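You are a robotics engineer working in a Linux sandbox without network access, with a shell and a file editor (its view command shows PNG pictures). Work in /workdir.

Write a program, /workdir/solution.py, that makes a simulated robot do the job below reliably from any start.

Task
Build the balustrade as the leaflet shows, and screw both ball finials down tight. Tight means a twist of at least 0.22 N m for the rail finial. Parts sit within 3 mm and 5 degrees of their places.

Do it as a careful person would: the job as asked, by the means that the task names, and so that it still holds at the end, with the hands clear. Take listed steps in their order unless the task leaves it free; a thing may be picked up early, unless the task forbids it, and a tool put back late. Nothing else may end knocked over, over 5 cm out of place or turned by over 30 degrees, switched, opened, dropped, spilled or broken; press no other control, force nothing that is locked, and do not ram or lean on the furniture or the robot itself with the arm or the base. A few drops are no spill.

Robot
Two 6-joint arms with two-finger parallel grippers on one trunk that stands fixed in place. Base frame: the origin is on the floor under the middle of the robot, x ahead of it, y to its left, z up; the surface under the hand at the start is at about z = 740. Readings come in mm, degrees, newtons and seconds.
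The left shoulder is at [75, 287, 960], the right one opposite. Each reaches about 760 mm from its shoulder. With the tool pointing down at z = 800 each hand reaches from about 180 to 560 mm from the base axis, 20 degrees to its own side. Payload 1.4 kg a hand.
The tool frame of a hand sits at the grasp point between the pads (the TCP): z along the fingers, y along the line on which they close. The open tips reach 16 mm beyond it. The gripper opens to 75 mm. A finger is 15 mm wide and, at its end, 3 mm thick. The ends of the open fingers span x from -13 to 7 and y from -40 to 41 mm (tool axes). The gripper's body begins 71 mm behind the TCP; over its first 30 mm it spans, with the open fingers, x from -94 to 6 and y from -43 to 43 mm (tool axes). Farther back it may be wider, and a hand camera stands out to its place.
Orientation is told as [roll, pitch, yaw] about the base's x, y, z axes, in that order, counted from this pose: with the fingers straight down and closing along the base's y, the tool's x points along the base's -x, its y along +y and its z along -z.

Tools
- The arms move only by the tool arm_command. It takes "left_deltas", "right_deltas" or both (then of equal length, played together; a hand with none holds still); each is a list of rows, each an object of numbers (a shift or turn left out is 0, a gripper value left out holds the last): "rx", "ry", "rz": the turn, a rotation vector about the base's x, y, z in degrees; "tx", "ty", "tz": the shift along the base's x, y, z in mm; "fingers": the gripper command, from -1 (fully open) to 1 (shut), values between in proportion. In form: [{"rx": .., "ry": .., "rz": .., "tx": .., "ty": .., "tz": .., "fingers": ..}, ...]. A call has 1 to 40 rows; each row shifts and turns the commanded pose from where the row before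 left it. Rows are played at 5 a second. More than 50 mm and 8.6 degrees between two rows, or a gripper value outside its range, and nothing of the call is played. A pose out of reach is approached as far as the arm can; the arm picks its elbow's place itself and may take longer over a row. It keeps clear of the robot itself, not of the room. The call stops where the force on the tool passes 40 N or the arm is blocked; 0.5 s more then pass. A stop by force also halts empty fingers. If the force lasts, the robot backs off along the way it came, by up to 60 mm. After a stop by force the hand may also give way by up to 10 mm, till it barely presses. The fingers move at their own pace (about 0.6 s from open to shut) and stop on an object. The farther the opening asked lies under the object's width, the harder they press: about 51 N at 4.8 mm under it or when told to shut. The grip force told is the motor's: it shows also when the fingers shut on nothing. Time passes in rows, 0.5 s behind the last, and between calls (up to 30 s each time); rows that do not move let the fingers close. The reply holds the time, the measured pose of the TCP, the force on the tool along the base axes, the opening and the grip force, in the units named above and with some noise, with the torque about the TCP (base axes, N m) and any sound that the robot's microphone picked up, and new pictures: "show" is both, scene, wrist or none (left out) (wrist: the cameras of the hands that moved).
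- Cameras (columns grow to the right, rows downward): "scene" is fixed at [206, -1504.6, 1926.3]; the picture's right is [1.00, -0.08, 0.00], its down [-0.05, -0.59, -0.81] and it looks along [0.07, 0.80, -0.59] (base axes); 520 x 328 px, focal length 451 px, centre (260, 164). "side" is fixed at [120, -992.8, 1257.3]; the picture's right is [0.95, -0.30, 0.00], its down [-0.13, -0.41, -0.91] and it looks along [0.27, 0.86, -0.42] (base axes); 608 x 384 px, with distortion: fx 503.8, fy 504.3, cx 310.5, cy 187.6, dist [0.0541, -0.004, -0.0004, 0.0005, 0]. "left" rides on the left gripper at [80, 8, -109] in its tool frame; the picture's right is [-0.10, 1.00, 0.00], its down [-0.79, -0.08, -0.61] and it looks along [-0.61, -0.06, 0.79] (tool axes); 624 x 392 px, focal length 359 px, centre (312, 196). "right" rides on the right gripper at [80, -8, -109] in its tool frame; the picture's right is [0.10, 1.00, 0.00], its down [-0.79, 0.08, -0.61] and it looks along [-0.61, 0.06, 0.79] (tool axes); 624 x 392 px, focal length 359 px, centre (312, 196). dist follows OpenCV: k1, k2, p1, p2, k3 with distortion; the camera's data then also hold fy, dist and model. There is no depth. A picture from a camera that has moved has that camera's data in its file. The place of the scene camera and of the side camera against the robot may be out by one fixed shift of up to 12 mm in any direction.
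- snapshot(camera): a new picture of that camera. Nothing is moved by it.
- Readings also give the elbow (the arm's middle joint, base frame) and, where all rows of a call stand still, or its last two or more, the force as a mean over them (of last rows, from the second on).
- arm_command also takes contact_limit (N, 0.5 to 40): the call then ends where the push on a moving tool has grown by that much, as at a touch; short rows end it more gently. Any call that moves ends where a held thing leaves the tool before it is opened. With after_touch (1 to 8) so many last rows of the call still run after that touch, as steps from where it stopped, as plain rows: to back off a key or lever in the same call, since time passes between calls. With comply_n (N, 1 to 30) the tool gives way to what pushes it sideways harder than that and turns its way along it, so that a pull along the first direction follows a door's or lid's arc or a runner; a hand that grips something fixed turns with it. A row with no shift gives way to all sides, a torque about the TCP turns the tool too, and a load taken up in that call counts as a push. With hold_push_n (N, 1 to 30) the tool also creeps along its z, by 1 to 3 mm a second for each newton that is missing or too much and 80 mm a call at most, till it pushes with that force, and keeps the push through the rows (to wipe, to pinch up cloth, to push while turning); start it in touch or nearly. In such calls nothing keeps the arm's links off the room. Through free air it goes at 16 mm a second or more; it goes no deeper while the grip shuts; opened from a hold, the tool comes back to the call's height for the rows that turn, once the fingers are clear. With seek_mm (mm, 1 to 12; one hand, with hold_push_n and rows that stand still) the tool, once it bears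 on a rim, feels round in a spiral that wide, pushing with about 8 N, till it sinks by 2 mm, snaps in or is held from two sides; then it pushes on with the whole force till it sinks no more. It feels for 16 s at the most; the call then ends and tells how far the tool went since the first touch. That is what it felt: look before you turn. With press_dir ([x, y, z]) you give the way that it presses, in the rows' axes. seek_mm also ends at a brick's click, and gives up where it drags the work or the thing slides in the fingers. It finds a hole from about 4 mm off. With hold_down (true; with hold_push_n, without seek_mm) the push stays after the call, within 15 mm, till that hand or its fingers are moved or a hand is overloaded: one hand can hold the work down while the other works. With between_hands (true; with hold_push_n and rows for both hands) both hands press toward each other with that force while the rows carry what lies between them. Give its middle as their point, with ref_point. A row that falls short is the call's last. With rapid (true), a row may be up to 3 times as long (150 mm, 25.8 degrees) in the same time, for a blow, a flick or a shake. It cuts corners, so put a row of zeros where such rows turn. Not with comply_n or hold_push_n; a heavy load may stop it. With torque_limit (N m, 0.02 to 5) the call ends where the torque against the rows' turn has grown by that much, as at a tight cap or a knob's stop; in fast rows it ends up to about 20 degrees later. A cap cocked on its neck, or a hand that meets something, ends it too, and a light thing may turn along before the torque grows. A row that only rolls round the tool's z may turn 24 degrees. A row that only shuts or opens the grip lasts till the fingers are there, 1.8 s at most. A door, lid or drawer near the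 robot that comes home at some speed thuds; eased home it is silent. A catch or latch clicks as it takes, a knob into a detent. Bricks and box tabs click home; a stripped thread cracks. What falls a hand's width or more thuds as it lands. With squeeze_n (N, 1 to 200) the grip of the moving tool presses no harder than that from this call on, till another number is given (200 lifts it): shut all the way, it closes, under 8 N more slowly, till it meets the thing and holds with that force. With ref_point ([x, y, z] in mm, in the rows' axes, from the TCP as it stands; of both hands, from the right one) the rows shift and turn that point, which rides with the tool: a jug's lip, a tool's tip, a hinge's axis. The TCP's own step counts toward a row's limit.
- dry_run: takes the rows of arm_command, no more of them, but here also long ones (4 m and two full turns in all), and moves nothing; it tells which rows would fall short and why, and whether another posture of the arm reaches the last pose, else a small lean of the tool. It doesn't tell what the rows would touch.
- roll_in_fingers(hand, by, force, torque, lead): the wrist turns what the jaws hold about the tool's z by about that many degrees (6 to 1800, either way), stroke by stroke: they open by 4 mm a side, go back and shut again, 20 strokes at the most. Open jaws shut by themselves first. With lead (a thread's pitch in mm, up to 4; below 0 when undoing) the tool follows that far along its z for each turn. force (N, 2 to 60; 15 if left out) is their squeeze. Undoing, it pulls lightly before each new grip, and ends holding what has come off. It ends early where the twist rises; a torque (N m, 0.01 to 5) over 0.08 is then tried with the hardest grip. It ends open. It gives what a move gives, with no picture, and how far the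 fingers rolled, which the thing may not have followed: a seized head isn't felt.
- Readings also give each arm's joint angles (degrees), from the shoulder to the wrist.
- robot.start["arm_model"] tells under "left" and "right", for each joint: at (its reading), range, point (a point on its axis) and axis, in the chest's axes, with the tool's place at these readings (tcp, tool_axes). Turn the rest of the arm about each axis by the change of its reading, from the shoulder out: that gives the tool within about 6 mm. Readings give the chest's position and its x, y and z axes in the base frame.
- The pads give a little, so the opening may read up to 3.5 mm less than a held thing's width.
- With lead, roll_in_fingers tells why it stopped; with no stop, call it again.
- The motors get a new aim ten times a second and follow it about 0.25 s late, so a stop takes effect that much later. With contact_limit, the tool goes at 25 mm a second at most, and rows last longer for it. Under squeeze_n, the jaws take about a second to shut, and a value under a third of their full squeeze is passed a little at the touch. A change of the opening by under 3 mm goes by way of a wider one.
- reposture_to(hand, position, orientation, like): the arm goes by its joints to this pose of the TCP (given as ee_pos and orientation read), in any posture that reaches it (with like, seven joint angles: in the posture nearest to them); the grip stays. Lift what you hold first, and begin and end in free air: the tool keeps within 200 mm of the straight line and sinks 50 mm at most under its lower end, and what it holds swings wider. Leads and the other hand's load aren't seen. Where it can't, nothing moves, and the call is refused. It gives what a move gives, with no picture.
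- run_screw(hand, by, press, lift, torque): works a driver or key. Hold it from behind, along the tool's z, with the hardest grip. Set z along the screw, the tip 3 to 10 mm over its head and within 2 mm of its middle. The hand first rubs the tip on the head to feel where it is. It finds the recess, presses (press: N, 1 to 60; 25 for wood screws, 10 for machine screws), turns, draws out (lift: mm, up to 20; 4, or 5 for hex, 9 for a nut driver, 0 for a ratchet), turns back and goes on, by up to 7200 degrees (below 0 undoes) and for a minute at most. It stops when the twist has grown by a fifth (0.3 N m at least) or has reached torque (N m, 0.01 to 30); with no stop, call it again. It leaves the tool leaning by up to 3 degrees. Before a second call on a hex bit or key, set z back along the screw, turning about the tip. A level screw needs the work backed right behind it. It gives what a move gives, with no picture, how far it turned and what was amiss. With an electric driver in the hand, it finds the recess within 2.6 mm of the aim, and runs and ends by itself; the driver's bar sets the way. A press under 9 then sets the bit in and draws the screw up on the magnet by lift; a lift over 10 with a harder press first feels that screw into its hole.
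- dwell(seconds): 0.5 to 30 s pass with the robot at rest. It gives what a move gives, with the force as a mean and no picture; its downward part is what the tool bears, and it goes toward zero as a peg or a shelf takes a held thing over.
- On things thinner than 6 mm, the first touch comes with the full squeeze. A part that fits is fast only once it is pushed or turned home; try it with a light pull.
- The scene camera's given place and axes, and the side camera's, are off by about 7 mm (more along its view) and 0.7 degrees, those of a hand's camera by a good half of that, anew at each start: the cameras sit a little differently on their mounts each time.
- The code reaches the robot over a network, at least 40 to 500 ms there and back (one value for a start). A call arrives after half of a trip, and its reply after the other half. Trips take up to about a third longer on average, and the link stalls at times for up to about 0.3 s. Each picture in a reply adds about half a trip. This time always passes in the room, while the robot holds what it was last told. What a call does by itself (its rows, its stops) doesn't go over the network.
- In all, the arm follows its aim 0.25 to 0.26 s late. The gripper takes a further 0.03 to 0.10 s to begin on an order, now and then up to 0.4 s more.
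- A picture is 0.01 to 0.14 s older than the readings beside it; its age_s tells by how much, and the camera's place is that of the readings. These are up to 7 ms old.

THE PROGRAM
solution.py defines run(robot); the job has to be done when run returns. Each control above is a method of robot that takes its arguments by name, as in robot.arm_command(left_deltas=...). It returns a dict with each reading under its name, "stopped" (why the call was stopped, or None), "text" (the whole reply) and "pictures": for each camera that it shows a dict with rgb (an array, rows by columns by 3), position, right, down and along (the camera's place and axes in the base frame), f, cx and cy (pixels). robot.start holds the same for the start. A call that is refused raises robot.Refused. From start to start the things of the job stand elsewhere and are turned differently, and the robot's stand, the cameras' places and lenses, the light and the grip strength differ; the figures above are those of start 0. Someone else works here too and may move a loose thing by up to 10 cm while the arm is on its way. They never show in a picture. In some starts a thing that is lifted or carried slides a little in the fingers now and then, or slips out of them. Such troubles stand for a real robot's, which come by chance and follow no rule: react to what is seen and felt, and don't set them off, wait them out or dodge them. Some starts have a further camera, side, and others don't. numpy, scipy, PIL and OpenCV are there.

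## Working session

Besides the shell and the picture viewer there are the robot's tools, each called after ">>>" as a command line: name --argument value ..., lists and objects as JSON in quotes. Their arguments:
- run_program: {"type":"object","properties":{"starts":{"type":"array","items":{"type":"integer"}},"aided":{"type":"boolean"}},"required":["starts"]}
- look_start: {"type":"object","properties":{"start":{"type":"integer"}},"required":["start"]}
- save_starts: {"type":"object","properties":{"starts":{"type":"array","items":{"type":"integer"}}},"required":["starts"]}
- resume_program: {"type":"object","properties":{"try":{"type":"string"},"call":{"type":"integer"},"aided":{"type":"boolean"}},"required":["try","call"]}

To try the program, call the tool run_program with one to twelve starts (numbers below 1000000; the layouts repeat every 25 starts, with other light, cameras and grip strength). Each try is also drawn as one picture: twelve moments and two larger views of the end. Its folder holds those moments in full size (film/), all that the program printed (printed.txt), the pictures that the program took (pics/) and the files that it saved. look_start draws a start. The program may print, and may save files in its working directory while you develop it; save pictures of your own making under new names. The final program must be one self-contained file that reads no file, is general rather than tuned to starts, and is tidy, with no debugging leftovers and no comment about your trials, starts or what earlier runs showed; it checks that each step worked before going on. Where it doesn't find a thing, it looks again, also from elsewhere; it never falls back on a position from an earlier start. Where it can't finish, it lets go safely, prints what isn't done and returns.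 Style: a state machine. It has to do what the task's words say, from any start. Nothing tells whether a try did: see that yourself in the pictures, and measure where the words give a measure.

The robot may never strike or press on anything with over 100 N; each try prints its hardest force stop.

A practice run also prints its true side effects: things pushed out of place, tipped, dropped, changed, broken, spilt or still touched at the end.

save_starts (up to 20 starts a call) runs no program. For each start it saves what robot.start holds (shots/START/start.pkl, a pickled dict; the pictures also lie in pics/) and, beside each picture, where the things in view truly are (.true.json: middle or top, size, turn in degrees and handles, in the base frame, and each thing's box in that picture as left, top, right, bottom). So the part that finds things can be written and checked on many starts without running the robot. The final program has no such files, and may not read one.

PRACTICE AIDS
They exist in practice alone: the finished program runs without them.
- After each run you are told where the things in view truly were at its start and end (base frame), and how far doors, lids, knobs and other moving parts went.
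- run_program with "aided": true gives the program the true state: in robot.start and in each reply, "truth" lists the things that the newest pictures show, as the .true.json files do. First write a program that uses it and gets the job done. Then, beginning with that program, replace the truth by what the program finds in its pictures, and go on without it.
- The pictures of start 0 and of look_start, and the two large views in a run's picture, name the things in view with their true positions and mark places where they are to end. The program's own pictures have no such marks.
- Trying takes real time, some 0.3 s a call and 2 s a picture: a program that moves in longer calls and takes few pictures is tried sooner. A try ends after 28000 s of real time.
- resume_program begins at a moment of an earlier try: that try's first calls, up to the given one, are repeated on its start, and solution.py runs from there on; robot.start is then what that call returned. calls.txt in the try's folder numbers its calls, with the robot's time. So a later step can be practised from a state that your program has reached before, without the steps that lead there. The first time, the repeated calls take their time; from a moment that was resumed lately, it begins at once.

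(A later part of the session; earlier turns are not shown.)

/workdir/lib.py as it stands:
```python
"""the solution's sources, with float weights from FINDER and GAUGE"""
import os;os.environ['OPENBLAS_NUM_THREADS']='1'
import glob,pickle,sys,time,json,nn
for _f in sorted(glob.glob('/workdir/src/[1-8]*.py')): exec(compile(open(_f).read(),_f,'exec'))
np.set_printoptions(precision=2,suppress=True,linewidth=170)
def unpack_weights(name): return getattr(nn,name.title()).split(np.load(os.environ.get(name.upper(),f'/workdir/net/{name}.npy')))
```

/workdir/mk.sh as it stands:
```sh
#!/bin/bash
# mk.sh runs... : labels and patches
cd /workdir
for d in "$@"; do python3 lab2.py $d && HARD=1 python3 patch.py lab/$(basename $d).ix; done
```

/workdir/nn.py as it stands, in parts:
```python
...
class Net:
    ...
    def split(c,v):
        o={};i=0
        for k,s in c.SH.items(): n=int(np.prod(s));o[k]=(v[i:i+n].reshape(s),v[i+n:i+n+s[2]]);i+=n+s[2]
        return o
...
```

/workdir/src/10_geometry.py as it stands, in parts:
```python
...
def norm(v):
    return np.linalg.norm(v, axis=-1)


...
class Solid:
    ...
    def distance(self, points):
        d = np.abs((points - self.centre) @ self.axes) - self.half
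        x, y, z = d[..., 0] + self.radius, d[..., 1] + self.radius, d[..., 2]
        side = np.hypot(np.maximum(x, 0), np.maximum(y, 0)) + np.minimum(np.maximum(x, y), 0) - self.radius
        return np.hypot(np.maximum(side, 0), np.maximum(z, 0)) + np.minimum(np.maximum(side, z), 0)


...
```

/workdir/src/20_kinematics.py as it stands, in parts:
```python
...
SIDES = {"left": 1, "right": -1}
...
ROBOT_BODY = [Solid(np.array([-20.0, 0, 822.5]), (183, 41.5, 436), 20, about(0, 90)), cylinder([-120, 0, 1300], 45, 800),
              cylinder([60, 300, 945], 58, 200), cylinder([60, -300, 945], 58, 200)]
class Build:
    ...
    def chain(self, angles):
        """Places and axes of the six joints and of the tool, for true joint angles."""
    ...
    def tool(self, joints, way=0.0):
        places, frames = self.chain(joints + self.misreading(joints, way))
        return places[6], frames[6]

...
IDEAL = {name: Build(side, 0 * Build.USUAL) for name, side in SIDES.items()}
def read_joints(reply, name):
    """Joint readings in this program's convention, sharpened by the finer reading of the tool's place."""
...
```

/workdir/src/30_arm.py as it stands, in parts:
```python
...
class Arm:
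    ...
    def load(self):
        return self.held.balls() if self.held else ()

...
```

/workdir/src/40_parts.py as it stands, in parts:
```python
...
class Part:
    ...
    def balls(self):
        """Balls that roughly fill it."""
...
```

```bash
cd /workdir && (nohup ./mk.sh runs/019_start* > mk.log 2>&1 &); grep -h TIGHTEN runs/019_start*/dev.txt | sed -E 's/S:stopped in row/S/g;s/ \((left|right) hand\)[^|]*/ /g' | awk '{n=split($0,a,"|"); printf "%s n=%d idle %s ... |%s|%s|%s\n",$1,n,a[2],a[n-2],a[n-1],a[n]}' | cut -c1-200; tail -2 net/f4.log
```

```text
1451/565 n=18 idle 0.08 230 14   ... |0.07 223 -124  |0.02 223 99 S 21 |0.83 223 82  look 224.5 true [-0.3 -0.7] z223 t0
1765/673 n=22 idle 0.05 230 -54   ... |0.09 223 125  |-0.40 223 22 S 17 |0.76 223 9  look 222.7 true [0.3 0.7] z223 t0
1465/613 n=22 idle 0.07 23 130   ... |0.08 23 130  |-0.40 23 130 S 9 |1.02 23 130  look 223.3 
1765/713 n=19 idle 0.02 230 126   ... |0.08 223 -52  |-0.51 223 -159 S 18 |0.59 223 -166  look 224.3 true [-0.1 -0.4] z223 t0
1427/573 n=28 idle 0.03 230 -51   ... |0.12 223 91  |-0.38 223 24 S 11 |1.08 223 8  look 223.4 true [-0.1 -1.5] z223 t0
1719/666 n=18 idle 0.04 223 8   ... |0.06 223 8  |-0.23 223 8 S 18 |0.94 223 8  look 222.8 
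1479/617 n=20 idle 0.09 230 -12   ... |0.08 223 164  |-0.50 223 59 S 18 |0.93 223 45  look 224.8 true [0.2 0.7] z223 t0
1754/710 n=18 idle 0.03 223 45   ... |0.08 223 45  |-0.18 223 45 S 21 |1.11 223 45  look 224.7 
1246/498 n=17 idle 0.06 230 -138   ... |0.08 223 31  |-0.58 223 -68 S 17 |0.91 223 -77  look 223.7 true [ 0. -1.] z223 t0
1536/591 n=18 idle 0.03 230 133   ... |0.09 223 -27  |-0.37 223 -149 S 20 |0.88 223 -165  look 223.1 true [0. 1.] z223 t0
1413/610 n=26 idle 0.13 230 -126   ... |0.25 223 -40  |-0.37 223 -49 S 4 |0.93 223 -66  look 223.5 true [0.4 0.1] z223 t0
1721/703 n=18 idle 0.05 223 -67   ... |0.06 223 -66  |-0.23 223 -66 S 19 |0.62 223 -66  look 223.6 
1699/638 n=29 idle 0.06 230 131   ... |0.11 223 -90  |-0.61 223 -161 S 14 |1.11 223 -173  look 223.2 true [-0.3  0.2] z223 t0
2046/738 n=19 idle 0.04 230 -5   ... |0.06 223 -168  |-0.38 223 80 S 19 |0.97 223 63  look 224.5 true [-0.6 -0.4] z223 t0
1580/594 n=19 idle 0.05 23 -126   ... |0.04 23 -126  |-0.36 23 -126 S 14 |0.61 23 -126  look 223.6 
1889/687 n=18 idle 0.02 230 -24   ... |0.07 223 -168  |-0.31 223 55 S 21 |0.89 223 38  look 222.4 true [-0.  -1.2] z223 t0
1396/570 n=25 idle 0.04 23 -67   ... |0.09 23 -67  |-0.13 23 -67 S 7 |0.65 23 -67  look 223.7 
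1727/673 n=19 idle 0.06 230 -130   ... |0.06 223 69  |-0.36 223 -46 S 20 |0.90 223 -65  look 224.1 true [ 0.2 -1. ] z223 t0
35 min step 7665 ce 0.1619 off 0.2245 scale 0.1444 hit 0.8812
done 7741
```

```bash
cd /workdir && cat lg.py; python3 lg.py 019_start172 494 506 | cut -c1-260; python3 lg.py 019_start171 464 474 | cut -c1-260; grep -E "PLACE_BASE|moved" runs/019_start172/dev.txt | sed 's/ F \[[^]]*\] \[[^]]*\]//g' | cut -c1-200
```

```text
"""lg.py run_start first last [kind] : one line per call"""
from lib import *
L,V=pickle.load(open(glob.glob(f'runs/{sys.argv[1]}*/log.pkl')[0],'rb'));a,b=int(sys.argv[2]),int(sys.argv[3]);kind=sys.argv[4] if len(sys.argv)>4 else None
np.set_printoptions(precision=1);t=0
for n,name,k,r,st,A in L:
    if a<=n<=b and 'clock' in r:
        h=k.get('hand') or('left' if 'left_deltas' in k else 'right');j=read_joints(r,h);cmd,goal,E=A[h];B=Build(SIDES[h],E);p=B.tool(j)[0]
        T=[x for x in r.get('truth') or [] if kind and kind in x['name']];T=min(T,key=lambda x:norm(p-x['centre']),default=None)
        print(n,'%.1fs'%(r['clock']-t),h[0],k.get(h+'_deltas',name),'P' if 'show' in k else '',p,'miss',p-B.tool(goal)[0],'dj',j-goal,'F',np.array(r[h+'_ft_force']).round(),'g',r[h+'_finger_gap'],*(([int(x) for x in T['centre']],T['tilt']) if T else ()),*((j,r['stopped'],[x for x in r['text'].split('\n') if 'reach' in x]) if r['stopped'] or 'reach' in r['text'] else ()))
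    t=r.get('clock',t)
494 1.5s r 4  [467.9 139.3 982. ] miss [-1.1  1.7  5.4] dj [ 0.3 -0.4 -0.3  0.1 -0.3 -0.4] F [6. 3. 1.] g 34.0
495 3.3s r 19  [464.6 140.3 980. ] miss [-0.  -0.7  3.5] dj [ -6.2  -6.6  12.  -12.6  27.7  19.2] F [-3. -4. -3.] g 34.0 [ 48.4  31.   -6.9 -87.1  -3.3  -3.6] None ['right hand out of reach, approached as far as the arm can: row 13 (row 13: the arm would meet 
496 0.9s r reposture_to  [464.9 140.  980.4] miss [ 0.4 -0.4  0.4] dj [-0.1 -0.  -0.   0.   0.1 -0. ] F [ 1.  1. -0.] g 34.0
497 0.9s l reposture_to  [326.  151.9 989.3] miss [0.1 0.3 0.1] dj [ 0.1 -0.  -0.   0.  -0.1 -0. ] F [ 0.  0. -1.] g 0.0
498 1.4s l 4  [326.2 152.4 989.4] miss [0.2 0.6 0.1] dj [ 0.1 -0.  -0.   0.   0.  -0. ] F [-2.  0. -1.] g 12.0
499 4.0s l 15  [ 325.9  151.7 1127.6] miss [-0.1 -0.2 -1.8] dj [-0.  -0.2  0.6 -0.4 -0.   0. ] F [-2.  2. -5.] g 12.0
500 0.8s r 1  [465.  140.  980.4] miss [ 0.4 -0.4  0.4] dj [-0.1 -0.  -0.   0.   0.1  0.1] F [0. 1. 0.] g 34.0
501 4.2s r 16  [436.4 127.2 994.8] miss [ -28.2  -13.1 -135.2] dj [ 0.6  6.1  7.8  8.5  2.  -2.5] F [ -8.  -9. -28.] g 33.8
502 4.1s l 17  [ 159.   586.8 1146.2] miss [-0.6  0.8  0.3] dj [ 0.   0.  -0.  -0.1  0.3  0.2] F [1. 2. 4.] g 12.0
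503 2.7s r 10  [450.5 133.  983.8] miss [-17.5  -4.7 -19.7] dj [0.9 0.1 1.  4.4 0.1 1.5] F [1. 3. 0.] g 33.8
504 0.9s r 1  [448.7 133.6 982.8] miss [-1.8  0.6 -1.1] dj [ 0.1 -0.1  0.3 -0.1  0.3  0.2] F [1. 0. 0.] g 33.8
505 1.5s l 4  [ 159.   586.7 1145.9] miss [ 0.1  0.1 -0.2] dj [-0.1  0.  -0.   0.   0.1 -0. ] F [-0. -0. -1.] g 24.0
506 0.9s l 1  [ 159.   586.7 1146. ] miss [ 0.1  0.1 -0.2] dj [-0.1  0.  -0.   0.   0.1 -0. ] F [ 0. -0. -2.] g 24.0
464 2.9s l 11  [ 316.3 -301.4  784. ] miss [ 0.4  2.4 -5.3] dj [-0.   0.5 -0.1  0.4  0.4  0. ] F [-1.  2.  1.] g 61.4
465 2.8s l 11  [ 314.6 -305.3  789. ] miss [-1.4 -1.5 -0.4] dj [-0.2  0.2  0.  -0.6  0.4  0.2] F [-0.  0.  1.] g 61.4
466 1.6s l 1  [ 314.6 -305.3  788.9] miss [-1.3 -1.5 -0.4] dj [-0.3  0.2 -0.  -0.6  0.6  0.2] F [1. 1. 2.] g 44.0
467 2.5s l 7  [ 316.4 -305.4  833.7] miss [ 0.5 -1.6 -0.7] dj [-0.1  0.4 -0.2 -0.7  0.5  0.3] F [-0.  1. -2.] g 44.0 [-74.3  58.8 -23.8 -98.3  25.4  11.9] stopped in row 7 (left hand): the arm was blocked; the commanded pose is now the measured one []
468 0.9s l reposture_to  [ 316.9 -305.1  833.4] miss [ 0.4  0.2 -0.3] dj [ 0.   0.  -0.  -0.   0.  -0.1] F [-0. -1. -0.] g 44.0
469 0.8s r reposture_to  [ 168.5 -580.6 1142.4] miss [0. 0. 0.] dj [0. 0. 0. 0. 0. 0.] F [ 0.  0. -0.] g 0.0
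470 0.9s l 1  [ 316.8 -305.1  833.3] miss [ 0.4  0.3 -0.4] dj [ 0.   0.   0.   0.   0.  -0.1] F [-0. -0. -0.] g 44.0
471 1.4s l 1  [ 314.  -305.6  834.1] miss [-2.4 -0.3  0.5] dj [-0.3 -0.1 -0.1  0.3  0.5  0.3] F [-0.  0.  0.] g 44.0 [-74.6  58.7 -23.9 -98.   25.9  12.2] stopped in row 1 (left hand): the arm was blocked; the commanded pose is now the measured one []
472 0.8s l reposture_to  [ 314.  -305.4  833.9] miss [-0.   0.2 -0.2] dj [ 0.  -0.   0.1 -0.  -0.   0. ] F [ 1. -1. -0.] g 44.0
473 0.8s r reposture_to  [ 168.5 -580.6 1142.4] miss [0. 0. 0.] dj [0. 0. 0. 0. 0. 0.] F [ 0. -1.  0.] g 0.0
```

View /workdir/runs/019_start171/film.png

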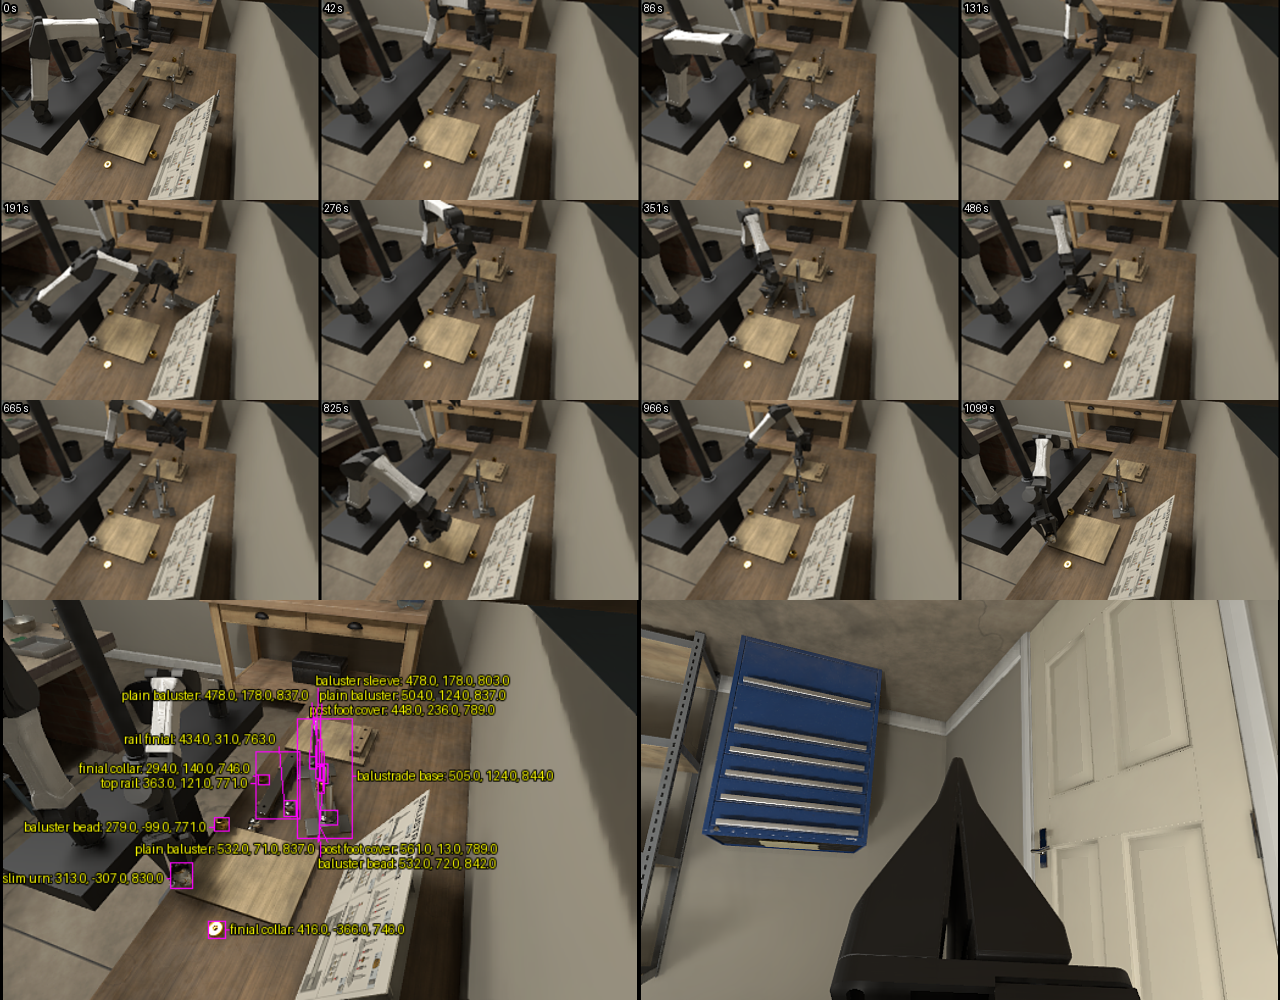

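```bash
cd /workdir && cat > /tmp/d2.py <<'E'
import sys;sys.path.insert(0,'/workdir')
from lib import *
L,V=pickle.load(open('runs/019_start171/log.pkl','rb'))
for n,name,k,r,st,A in L:
    if n in(467,471): print(r['text'][:900]);j=A['left'][0][None];b=IDEAL['left'].balls(j,44)[0];dd=np.array([x.distance(b[:,:3])-b[:,3] for x in ROBOT_BODY]);print(dd.min(0)[-20:].round(),dd.min(1),[p.round() for p in IDEAL['left'].chain(j[0])[0]])
for d in sorted(glob.glob('runs/01[4-9]_*')):
    try: L,V=pickle.load(open(d+'/log.pkl','rb'))
    except Exception: continue
    for n,name,k,r,st,A in L:
        if 'blocked' in str(r.get('stopped')):
            h='left' if 'left_deltas' in k else 'right';j=read_joints(r,h);print(d[5:],n,st,h,j.round(),(A[h][0]-j).round(1) if A else '',np.round(r[h+'_ft_force']),r['stopped'][:20],k)
E
python3 /tmp/d2.py | cut -c1-250; sed -n 1,12p runs/019_start171/dev.txt | sed 's/ F \[[^]]*\] \[[^]]*\]//g' | cut -c1-200
```

```text
clock: 1092.9
left_ee_pos: [300.7, -323.6, 864.8]
left_orientation: [0.7, -66.1, -47.1]
left_ft_force: [-0.1, 1.0, -2.5]
left_moment: [-0.04, 0.0, -0.01]
left_finger_gap: 44.0
left_finger_force: 53.8
left_joint angles: [74.3, 58.8, 0.0, 66.2, -8.3, 115.4, 11.9]
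left_elbow: [126.1, 63.2, 1097.0]
right_ee_pos: [166.3, -584.3, 1148.8]
right_orientation: [0.2, -40.0, -70.4]
right_ft_force: [-0.2, 0.2, 0.5]
right_moment: [0.03, 0.03, -0.02]
right_finger_gap: 0.0
right_finger_force: 41.0
right_joint angles: [-69.3, -10.2, 0.0, 79.9, 70.2, 90.5, 0.8]
right_elbow: [51.0, -275.2, 1219.9]
left joints allow a turn about the tool's z of: [110.0, -20.0]
chest position: [0.1, -0.1, 960.1]
chest axes: [[1.0, 0.0, 0.0], [0.0, 1.0, 0.0], [0.0, 0.0, 1.0]]
stops so far: 2
stopped in row 7 (left hand): the arm was blocked; the commanded pose is now the measured one
[ 79.  95.  55.  45.  39.  91.  48.  44.  41.  38.  34.  22.  64.  40.  50.  73.  96. 121. 147. 164.] [ 22.22 170.55 163.79  63.57] [array([ 60., 300., 960.]), array([ 65., 281., 960.]), array([ 128.,   52., 1075.]), array([ 185., -157.,  945.]), arr
clock: 1096.9
left_ee_pos: [298.2, -323.8, 865.2]
left_orientation: [0.7, -66.0, -46.8]
left_ft_force: [-0.4, 0.4, 0.4]
left_moment: [-0.06, -0.03, 0.02]
left_finger_gap: 44.0
left_finger_force: 54.2
left_joint angles: [74.6, 58.7, 0.0, 66.1, -8.0, 115.9, 12.2]
left_elbow: [125.1, 62.9, 1097.1]
right_ee_pos: [166.3, -584.4, 1148.7]
right_orientation: [0.2, -40.0, -70.4]
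right_ft_force: [-0.4, -0.6, 0.5]
right_moment: [0.0, -0.04, -0.03]
right_finger_gap: 0.0
right_finger_force: 40.6
right_joint angles: [-69.3, -10.2, 0.0, 79.9, 70.2, 90.5, 0.8]
right_elbow: [51.0, -275.2, 1219.9]
left joints allow a turn about the tool's z of: [110.0, -20.0]
chest position: [0.1, -0.1, 960.1]
chest axes: [[1.0, 0.0, 0.0], [0.0, 1.0, 0.0], [0.0, 0.0, 1.0]]
stops so far: 3
stopped in row 1 (left hand): the arm was blocked; the commanded pose is now the measured one
[ 98. 113.  95.  87.  76. 123.  83.  71.  61.  51.  43.  22.  66.  78.  91. 121. 141. 159. 177. 157.] [ 22.06 171.47 156.79  66.34] [array([ 60., 300., 960.]), array([ 65., 281., 960.]), array([ 126.,   63., 1097.]), array([ 190., -163., 1006.]), arr
015_start76 311 CHOOSE right [ 11.  41.  -1. -36.   8. -78.] [-27.9  -8.4  15.9  -7.6  -1.7  17.5] [-1.  3. -1.] stopped in row 9 (ri {'right_deltas': 14}
015_start78 380 PICK right [-47.  29.  36. -32.  13. -25.] [-0.9  0.9  0.5  0.8  0.7 -0.7] [-0. -1. -0.] stopped in row 1 (ri {'right_deltas': 3}
015_start90 48 PICK right [ 21.   4.  56. -51. -13.  29.] [-14.4   6.6  -8.5  -2.3  29.  -96.1] [-1.  0. -2.] stopped in row 22 (r {'right_deltas': 24, 'squeeze_n': 200}
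015_start90 88 PICK right [ 60.  26.  24. -37.  -8.  17.] [-18.7 -19.1  20.8  -9.8   3.   -7.6] [ 2.  3. -1.] stopped in row 8 (ri {'right_deltas': 9, 'squeeze_n': 200}
015_start90 100 PICK right [ 62.  28.  21. -35.  -8.  14.] [-56.1 -38.5  36.1  -9.8  14.2 -70.1] [1. 2. 0.] stopped in row 23 (r {'right_deltas': 25, 'squeeze_n': 200}
015_start90 105 RECOVER right [ 62.  28.  21. -35.  -8.  13.] [ 0.1 -0.1 -0.2 -0.1 -0.   0. ] [ 1. -2.  0.] stopped in row 1 (ri {'right_deltas': 11}
015_start90 124 PICK right [ 63.  24.  23. -41.  -4.  20.] [-52.1 -14.8  26.8  -9.3  -0.9 -16.8] [ 2.  3. -2.] stopped in row 17 (r {'right_deltas': 18, 'squeeze_n': 200}
016_start105 51 PICK right [  49.   47.   -6. -115.  -25.  -11.] [ 2.   4.3  2.6  5.8  4.1 -1.1] [ 0. -2.  1.] stopped in row 10 (r {'right_deltas': 10}
016_start115 48 PICK left [-58.  25.  19. -76. -33. -23.] [128.8 -36.2 -28.5  54.6  31.7  23.8] [-1.  1. -2.] stopped in row 35 (l {'left_deltas': 35, 'squeeze_n': 200}
019_start171 90 PLACE_BASE right [  54.   58.  -22. -102.    2.    2.] [ 6.   1.8 -1.  -1.6 10.5 -3.1] [-1. -3.  1.] stopped in row 3 (ri {'right_deltas': 3}
019_start171 467 PICK left [-74.  59. -24. -98.  25.  12.] [-0.3  5.3  4.5 -8.6 -0.1  0.3] [-0.  1. -2.] stopped in row 7 (le {'left_deltas': 7}
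019_start171 471 RECOVER left [-75.  59. -24. -98.  26.  12.] [ 0.3  0.1  0.1 -0.3 -0.5 -0.3] [-0.  0.  0.] stopped in row 1 (le {'left_deltas': 1}
019_start172 527 SET_DOWN right [  51.   40.   -4. -117.   32.   21.] [-10.9  -1.3 -24.8  56.1   2.   -0.6] [ 0. -1.  2.] stopped in row 11 (r {'right_deltas': 11}
019_start172 540 SET_DOWN right [  63.   53.  -27. -108.  -27.   -8.] [-4.  -4.   7.1 -6.6 21.9 12.4] [ 0. -0.  1.] stopped in row 7 (ri {'right_deltas': 7}
154/66 PICK cover L0 [507. 318. 764.] t0 REST e [ 1.2  0.5 -0.1] gap 48.0
169/73 SET_DOWN load [ 2.8  0.  11.2] e [-0.7 -0.   0.9] seen [0] rel 
216/92 PLACE_BASE tow right -1 [-127.  127.] [702.6  97.2 -12.1] -> [562.8 190.8 -28.7] Trouble: the right arm was held up: stopped in row 3 (right hand): the arm was blocked; the commanded pose is no
277/116 PLACE_BASE tow left 1 [-127. -127.] [567.5 188.9 -26.5] -> [503.  120.8 -66.9] now [504.4 126.  -63.3]
309/129 PICK cover R50 [280.  80. 749.] t0  e [-2.8  0.1 -0. ] gap 48.0 Trouble: the right arm was held up: stopped in row 6 (right hand): the held thing left the tool; the commanded pose is now the m
338/141 PICK cover L0 [296.  77. 754.] t0 REST Trouble: the cover has been moved.
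360/154 PICK cover L5 [299.  79. 749.] t0 REST Trouble: the fingers do not get round the cover.
405/170 PICK cover L25 [628. 450. 749.] t0 REST e [ 0.7  0.6 -0.3] gap 48.0
423/177 SET_DOWN load [ 7.   0.  11.2] e [-0.5 -0.5 -0. ] seen [0] rel 
440/185 PICK cover L55 [359. 500. 764.] t0  e [ 0.5  1.2 -0. ] gap 48.4
468/198 FIT x125 drop15 load [ 2.6  0.1 11.8] e [-0.3 -0.4  1.2] seen [0] entry true [-2.   1.3] z184 t0 rel true [-0.7 -0.5] z64 t0
471/200 CHECK look 48.6 true [-0.7 -0.5] z49 t0 Step 2: the cover is in place.
```

```bash
cd /workdir && cat > /tmp/d2.py <<'E'
import sys;sys.path.insert(0,'/workdir')
from lib import *
np.set_printoptions(precision=0);ok=[]
for d in sorted(glob.glob('runs/01[4-9]_*')):
    try: L,V=pickle.load(open(d+'/log.pkl','rb'))
    except Exception: continue
    for i,(n,name,k,r,st,A) in enumerate(L):
        if name!='arm_command': continue
        h='left' if 'left_deltas' in k else 'right';j=read_joints(r,h);I=IDEAL[h];b=I.balls(j[None],r[h+'_finger_gap'])[0];dd=np.array([x.distance(b[:,:3])-b[:,3] for x in ROBOT_BODY]);si,bi=np.unravel_index(dd.argmin(),dd.shape)
        o='left' if h=='right' else 'right';bo=IDEAL[o].balls(read_joints(r,o)[None],0)[0];ao=(norm(b[:,None,:3]-bo[:,:3])-b[:,3,None]-bo[:,3]).min()
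        if 'blocked' in str(r.get('stopped')): print(d[5:],n,st[:4],h[0],j*np.where([1,0,0,0,1,1],SIDES[h],1),'d %.0f'%dd.min(),si,bi-len(b),b[bi,:3],'other %.0f'%ao,'tcp',I.tool(j)[0],r['stopped'][11:18],k[h+'_deltas'],[x[-90:] for x in r['text'].split('\n') if 'reach' in x or 'heard' in x])
        else: ok.append(np.r_[j*np.where([1,0,0,0,1,1],SIDES[h],1),dd[0,-9],dd.min()])
ok=np.array(ok);np.set_printoptions(precision=1);print(len(ok),np.percentile(ok,[0,.1,1,5],axis=0));print(ok[np.argsort(ok[:,6])[:8]])
E
python3 /tmp/d2.py | cut -c1-250
```

```text
015_start76 311 CHOO r [-11.  41.  -1. -36.  -8.  78.] d 139 3 -1 [ 250. -265. 1159.] other 506 tcp [ 434. -165.  815.] row 9 ( 14 []
015_start78 380 PICK r [ 47.  29.  36. -32. -13.  25.] d 5 0 -44 [ 175. -403.  857.] other 617 tcp [ 202. -369.  822.] row 1 ( 3 [" can: row 1 (row 1: the arm would meet the robot's body; short by 17.0 mm and 3.0 degrees)"]
015_start90 48 PICK r [-21.   4.  56. -51.  13. -29.] d 14 0 -69 [ 185. -271.  856.] other 477 tcp [ 208. -305.  819.] row 22  24 []
015_start90 88 PICK r [-60.  26.  24. -37.   8. -17.] d 13 0 -69 [179. -89. 866.] other 302 tcp [ 213. -110.  828.] row 8 ( 9 []
015_start90 100 PICK r [-62.  28.  21. -35.   8. -14.] d 7 0 -69 [173. -73. 864.] other 288 tcp [208. -94. 827.] row 23  25 []
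015_start90 105 RECO r [-62.  28.  21. -35.   8. -13.] d 1 0 -72 [170. -79. 851.] other 289 tcp [208. -94. 827.] row 1 ( 11 []
015_start90 124 PICK r [-63.  24.  23. -41.   4. -20.] d 11 0 -72 [177. -60. 860.] other 278 tcp [209. -66. 833.] row 17  18 []
016_start105 51 PICK r [ -49.   47.   -6. -115.   25.   11.] d 144 3 -1 [ 199. -138. 1139.] other 343 tcp [529. 147. 921.] row 10  10 []
016_start115 48 PICK l [-58.  25.  19. -76. -33. -23.] d 26 0 -62 [ 192. -108.  850.] other 285 tcp [ 221. -106.  857.] row 35  35 []
019_start171 90 PLAC r [ -54.   58.  -22. -102.   -2.   -2.] d 156 3 -1 [ 203. -102. 1100.] other 319 tcp [453. 252. 864.] row 3 ( 3 []
019_start171 467 PICK l [-74.  59. -24. -98.  25.  12.] d 22 0 -9 [ 206. -212.  834.] other 182 tcp [ 301. -324.  865.] row 7 ( 7 []
019_start171 471 RECO l [-75.  59. -24. -98.  26.  12.] d 19 0 -9 [ 203. -213.  835.] other 180 tcp [ 298. -324.  865.] row 1 ( 1 []
019_start172 527 SET_ r [ -51.   40.   -4. -117.  -32.  -21.] d 138 3 -1 [ 179. -152. 1162.] other 287 tcp [401. 243. 990.] row 11  11 []
019_start172 540 SET_ r [ -63.   53.  -27. -108.   27.    8.] d 151 3 -1 [ 164.  -92. 1117.] other 217 tcp [433. 291. 987.] row 7 ( 7 []
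23348 [[ -78.9  -40.8  -71.4 -138.5  -73.3 -113.9   -4.3   -4.4]
 [ -74.7  -18.5  -54.3 -133.4  -67.1 -113.2    1.3    1.1]
 [ -69.7  -10.6  -49.4 -125.7  -57.  -105.3   24.5   16. ]
 [ -58.7   -9.9  -38.5 -115.8  -49.8  -94.8   62.8   42.4]]
[[ -72.5   52.6  -17.1  -80.9   37.5   38.3   -4.3   -4.3]
 [ -72.7   52.4  -16.8  -81.3   38.9   38.1   -3.5   -3.5]
 [ -72.5   52.4  -17.2  -79.3   38.4   37.4   -3.3   -3.3]
 [ -72.6   52.6  -17.2  -80.4   38.8   37.7   -3.2   -3.2]
 [ -72.4   52.5  -17.1  -81.    37.6   38.3   -3.2   -3.2]
 [ -72.5   52.6  -17.2  -80.4   38.8   37.6   -1.9   -1.9]
 [ -72.8   47.3   -1.6 -102.2   10.    12.5   -0.5   -0.5]
 [ -72.7   50.    -1.3 -104.9    9.7   12.3    0.5    0.5]]
```

```bash
cd /workdir && ls src net && wc -l src/* && tail -3 mk.log && ps aux | grep -E "python|mk.sh" | head
```

```text
net:
f1.npy
f1.txt
f2.log
f2.npy
f3.log
f3.npy
f4.log
f4.npy
finder.npy
finder.q
g1.npy
g1.txt
g2.log
g2.npy
g3.log
g3.npy
g4.log
g4.npy
g5.log
g5.npy
gauge.npy
gauge.q
r1.npy
r1.txt
x1.npy
x2.npy

src:
10_geometry.py
20_kinematics.py
30_arm.py
40_parts.py
50_eye.py
60_chart.py
62_floor.py
65_scene.py
70_planner.py
72_towing.py
75_lookout.py
78_hands.py
85_job.py
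   135 src/10_geometry.py
   149 src/20_kinematics.py
   254 src/30_arm.py
   145 src/40_parts.py
   184 src/50_eye.py
   288 src/60_chart.py
   100 src/62_floor.py
   193 src/65_scene.py
   268 src/70_planner.py
   113 src/72_towing.py
    91 src/75_lookout.py
   230 src/78_hands.py
   202 src/85_job.py
  2352 total
runs/019_start165 97 gauge [ 0.1  1.3 -0.1  0.1  0.  -0. ] per view [0.2  0.26 0.13 0.08 0.08 0.07]
runs/019_start166 116 gauge [-0.2 -0.7 -0.1  0.  -0.1 -0. ] per view [0.22 0.33 0.14 0.06 0.04 0.08]
runs/019_start169 130 gauge [ 0.5 -0.9 -0.2  0.   0.   0.1] per view [0.19 0.2  0.14 0.05 0.04 0.06]
agent    11059  0.0  0.1   5392  4216 ?        S    06:55   0:00 /bin/bash ./mk.sh runs/019_start155 runs/019_start158 runs/019_start160 runs/019_start162 runs/019_start164 runs/019_start165 runs/019_start166 runs/019_start169 runs/019_start171 runs/019_start172 runs/019_start173 runs/019_start174
agent    11189  0.0  0.0   4324  2696 ?        S    06:57   0:00 grep -E python|mk.sh
```

```bash
cd /workdir && cat src/78_hands*
```

```text
# ---------------------------------------------------------------- handling parts

FULL_SQUEEZE, LIGHT_SQUEEZE, HARDEST_PULL = 200, 15, 20
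THREAD_PITCH, THREAD_LENGTH = 1.25, 7.0
TIGHT_ENOUGH = 0.32     # N m over the arm's own friction


def width_fits(kind, gap):
    return 0.7 * 2 * SHAPES[kind].radius - 3 < gap < 2 * SHAPES[kind].radius + 5


class Hands:
    """The skills; each raises Trouble where what it sees or feels is not as it should be."""

    def __init__(self, scene, planner, lookout):
        self.scene, self.planner, self.lookout = scene, planner, lookout

    def come_over(self, arm, place, axes, **options):
        self.lookout.engage(arm).travel(arm.build.solve(place, axes), self.scene.solids(), rest=1, **options)

    def pick(self, move):
        arm, scene, kind = move.arm, self.scene, move.part.kind
        place, axes = hand_pose(move.part, move.grip)
        out = way_out(move.part, place, axes, move.rise)
        self.come_over(arm, place + out, axes, gap=move.part.opening, squeeze_n=FULL_SQUEEZE)
        view = self.lookout.look(arm)
        part = scene.refreshed(move.part)
        if not scene.fresh(part.marks) and view.bare_at(part.centre):
            raise Trouble(f"the {kind} is gone")
        if norm(part.centre - move.part.centre) > 6:
            raise Trouble(f"the {kind} has been moved")
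        place, axes = hand_pose(part, move.grip)
        arm.slide(place + 20 * unit(out))
        if norm(arm.settle(place, axes, 20 * unit(out), 1.2)) > 5:
            raise Trouble(f"the fingers do not get round the {kind}")
        if not width_fits(kind, arm.grip(SHUT)):
            raise Trouble(f"the fingers have not closed on the {kind}")
        scene.take_up(arm, part)
        arm.weight = part.shape.weight
        arm.slide(place + move.rise * unit(out), step=10, rest=1)

    def study_load(self, arm, helped, spots=()):
        """Finds how the part sits in the fingers, with the other hand's camera if need be. True if it was seen."""
        scene, marks = self.scene, arm.held.marks[arm.held.kind == "rod":]
        before = scene.chart.pictures
        for sliding in (1, 8):
            scene.allow_sliding(arm, sliding)
            sight = self.lookout.look(arm).camera()[1][:, 2]
            if helped or not scene.fresh(marks):
                for spot in spots or [scene.chart.place(mark) for mark in marks]:
                    with suppress(NoWay):
                        self.lookout.inspect(spot, 45 if arm.held.kind == "rail" else 28, across=sight)
            if min(mark.seen for mark in marks) > before:
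                break
        self.lookout.engage(arm)
        if not width_fits(arm.held.kind, arm.gap):
            raise Trouble(f"the {arm.held.kind} has left the fingers")
        held = arm.held = scene.refreshed(arm.held)
        if held.kind in ROUND_KINDS:
            axis = unit(marks[0].axis() * [1, 0, 1])
            axis *= np.sign(axis @ held.axes[:, 2]) if held.shape.reversible else 1
            if angle_between(axis, held.axes[:, 2]) > 18:
                held.axes = np.c_[np.cross(EY, axis), EY, axis]

    def release(self, arm, lands, height):
        """Lets go without strain in the arm, and rises off the part, at least until it would be at this height if held."""
        place, axes = arm.pose()
        out = way_out(lands, place, axes, height - (place + axes @ arm.held.centre)[2])
        self.scene.let_go(arm, lands)
        arm.relax(fingers=fingers_for(lands.opening), rest=3)
        arm.slide(arm.aimed_pose()[0] + out, step=15)

    def set_down(self, move):
        arm = move.arm
        for _ in range(3):
            rest, drop = self.planner.way_down(move)
            place, planned = hand_pose(rest, arm.held)
            self.come_over(arm, place + LIFT * UP, planned)
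            self.study_load(arm, False)
            place, axes = hand_pose(rest, arm.held)
            if norm(turn_vector(axes @ planned.T)) < 6:
                break
        arm.settle(place + (drop + 8) * UP, axes, 20 * UP, 2.0, tries=2)
        arm.slide(place + (drop or -1.5) * UP, step=3, rest=1)
        self.release(arm, rest, rest.centre[2] + LIFT)

    def fit(self, arm, seat, turned, drop, helped):
        """Puts the held part in its seat, letting go `drop` over it. False if the way in has to be planned anew."""
        scene = self.scene

        def pose(height):
            return hand_pose(scene.on_line(seat, height).turned(turned), arm.held)

        planned, before, seat.tried = pose(seat.hover), scene.chart.pictures, True
        self.come_over(arm, *planned)
        scene.loosen_base(0.5)
        ends = (-POST_X, POST_X) if seat.kind == "rail" else (seat.x,)
        self.study_load(arm, helped or seat.kind in LONG_KINDS, [scene.base.point(x, seat.top + 20) for x in ends])
        if max(mark.seen for mark in scene.base_marks()) <= before:
            self.look_at_base(25)
        place, axes = pose(seat.hover)
        if norm(place - planned[0]) > 6 or norm(turn_vector(axes @ planned[1].T)) > 4:
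            return False
        arm.settle(*pose(seat.entry + 4), 15 * UP, 0.8, tries=5)
        if seat.kind == "finial":
            self.start_thread(arm, *pose(seat.entry - 5))
        elif not self.lower(arm, pose, seat.entry - 10, seat.z + (drop or -1.5)):
            arm.relax()
            arm.slide(*pose(seat.hover), step=10)
            scene.loosen_base(1.5)
            raise Trouble(f"the {seat.kind} does not go in")
        self.release(arm, scene.on_line(seat, seat.z + THREAD_LENGTH * (seat.kind == "finial")), TABLE_Z + seat.hover)
        scene.loosen_base(1.0)
        return True

    def look_at_base(self, doubt):
        """Finds the base again, wherever near its old place it now stands."""
        scene, chart = self.scene, self.scene.chart
        scene.loosen_base(doubt)
        try:
            for _ in range(6):
                self.lookout.inspect(scene.base.point(0, 110), 45, (300, 360), scene.base.axes[:, 0])
                if scene.base_shown() > 1:
                    return
                chart.seeking_base = True
            raise Trouble("the base is not to be seen")
        finally:
            chart.seeking_base = False
            chart.drop(*chart.of(*BASE_KINDS))

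    def lower(self, arm, pose, first, last):
        """Goes down by stages, working the part loose where it catches. False if it does not even enter."""
        for stage, height in enumerate(np.linspace(first, last, 2 + int((first - last) / 25))):
            place, axes = pose(height)
            arm.slide(place, axes, step=8 if stage else 3.5, push=-0.5 * UP, rest=1)
            for radius in (2, 3.5, 5, None):
                if arm.pose()[0][2] < place[2] + 4:
                    break
                if radius is None:
                    return stage > 0
                self.wiggle(arm, place, axes, radius)
        return True

    @staticmethod
    def wiggle(arm, place, axes, radius):
        angles = np.arange(0, 450, 30)
        swell = np.minimum(1, np.minimum(angles + 30, angles[-1] - angles) / 60)[:, None]
        twists = about(2, 0.3 * radius * swell[:, 0] * np.sin(np.radians(2 * angles)))
        arm.follow(arm.build.solve(place + radius * swell * about(2, angles)[:, :, 0], twists @ axes), push=-0.8 * radius * UP, rest=1)

    @staticmethod
    def start_thread(arm, place, axes):
        arm.slide(place, axes, step=3, rest=1)
        centre, twists = place + axes @ arm.held.centre, about(2, -np.arange(4, 73, 4))
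        arm.follow(arm.build.solve(centre + twists @ (place - centre), twists @ axes), rest=1)

    def tighten(self, seat, finial):
        """Turns a finial down stroke by stroke until it stops. True once it has then stood up to a slow, firm twist."""
        lowest, gap = self.scene.base.point(seat.x, seat.z + finial.shape.holds[0]), finial.opening
        ball = lowest + max(finial.centre[2] - TABLE_Z - seat.z, 0) * UP
        arm, lean, azimuths = self.planner.orbit(lowest, gap)
        axes = tool_axes(azimuths, lean)
        places = -axes @ [-2, 0, 3]
        self.come_over(arm, ball + places[0] + LIFT * UP, axes[0], gap=gap, squeeze_n=FULL_SQUEEZE)
        arm.settle(ball + places[0], axes[0], 20 * UP)
        idle = arm.follow(arm.build.solve(ball + places, axes)[1:], rest=2)[arm.name + "_moment"][2]
        turned, seated, tight = 0.0, False, False
        while not tight and turned < 1.6 * 360 * THREAD_LENGTH / THREAD_PITCH:
            arc = arm.build.solve(ball + places, axes)
            arm.follow(arc[np.abs(arc - arm.goal).max(1).argmin()::-1])
            if not width_fits("finial", arm.grip(SHUT)):
                raise Trouble("the fingers have not closed on the finial")
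            if seated:
                twist = arm.follow(np.linspace(arc[0], arc[3], 10), rest=2)[arm.name + "_moment"][2] - idle
                seated, tight = False, twist > TIGHT_ENOUGH
            else:
                seated = self.resists(arm, arc[1:], idle)
            arm.relax(fingers=fingers_for(gap), rest=3)
            turned += azimuths[0] - azimuths[-1]
            ball[2] = max(lowest[2], ball[2] - THREAD_PITCH * (azimuths[0] - azimuths[-1]) / 360)
        arm.slide(arm.aimed_pose()[0] + LIFT * UP)
        self.scene.marked(self.scene.on_line(seat, seat.z), None, 4.0, 0.5)
        self.scene.chart.drop(*finial.marks)
        return tight

    @staticmethod
    def resists(arm, arc, idle):
        try:
            return arm.follow(arc, rest=2, torque_limit=TIGHT_ENOUGH)[arm.name + "_moment"][2] - idle > TIGHT_ENOUGH
        except Stopped:
            return True

    def tow(self, arm, axes, end, pull):
        """Pulls the base by a post, held so lightly that it can turn in the fingers."""
        scene = self.scene
        start = scene.base.point(end * POST_X, TOW_HEIGHT)
        self.come_over(arm, start + 110 * UP, axes, gap=50, squeeze_n=LIGHT_SQUEEZE)
        arm.slide(start + 20 * UP)
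        arm.settle(start, axes, 20 * UP, 1.5, tries=3)
        if not 17 < arm.grip(SHUT) < 27:
            raise Trouble("the fingers have not closed on the post")
        way = unit(np.r_[pull, 0])
        push = way * (5 + 5 * abs(way @ scene.base.axes[:, 0]))
        try:
            for share in np.r_[np.linspace(0, 1, 2 + int(norm(pull) / 30))[1:], 1, 1, 1, 1]:
                goal = start + share * np.r_[pull, 0]
                arm.slide(goal, step=6, push=push, rest=2)
                miss = (goal - arm.pose()[0])[:2]
                push[:2] += 0.8 * np.linalg.solve(arm.compliance()[:2, :2] + np.eye(2), miss)
                if norm(push) > HARDEST_PULL or (share == 1 and norm(miss) < 5):
                    break
            arm.relax(rest=1)
        finally:
            scene.move_base(towed(scene.base.pose, end, (arm.pose()[0] - start)[:2]))
        arm.open_to(50)
        arm.slide(arm.aimed_pose()[0] + 110 * UP)
        self.look_at_base(8)

    def withdraw(self, arm):
        """Opens an empty hand, and rises until hand and load are clear."""
        if not arm.held:
            arm.relax(fingers=fingers_for(arm.gap + 12), rest=3)
        place, axes = arm.aimed_pose()
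        path = arm.build.solve(place + np.outer(np.arange(0, 200, 10), UP), axes)
        path = path[np.minimum.accumulate(joint_room(path)) > 0]
        clear = np.flatnonzero(arm.room(path, self.scene.solids()) > 20) if len(path) else ()
        if len(path):
            arm.follow(path[:clear[0] + 1 if len(clear) else None])
```

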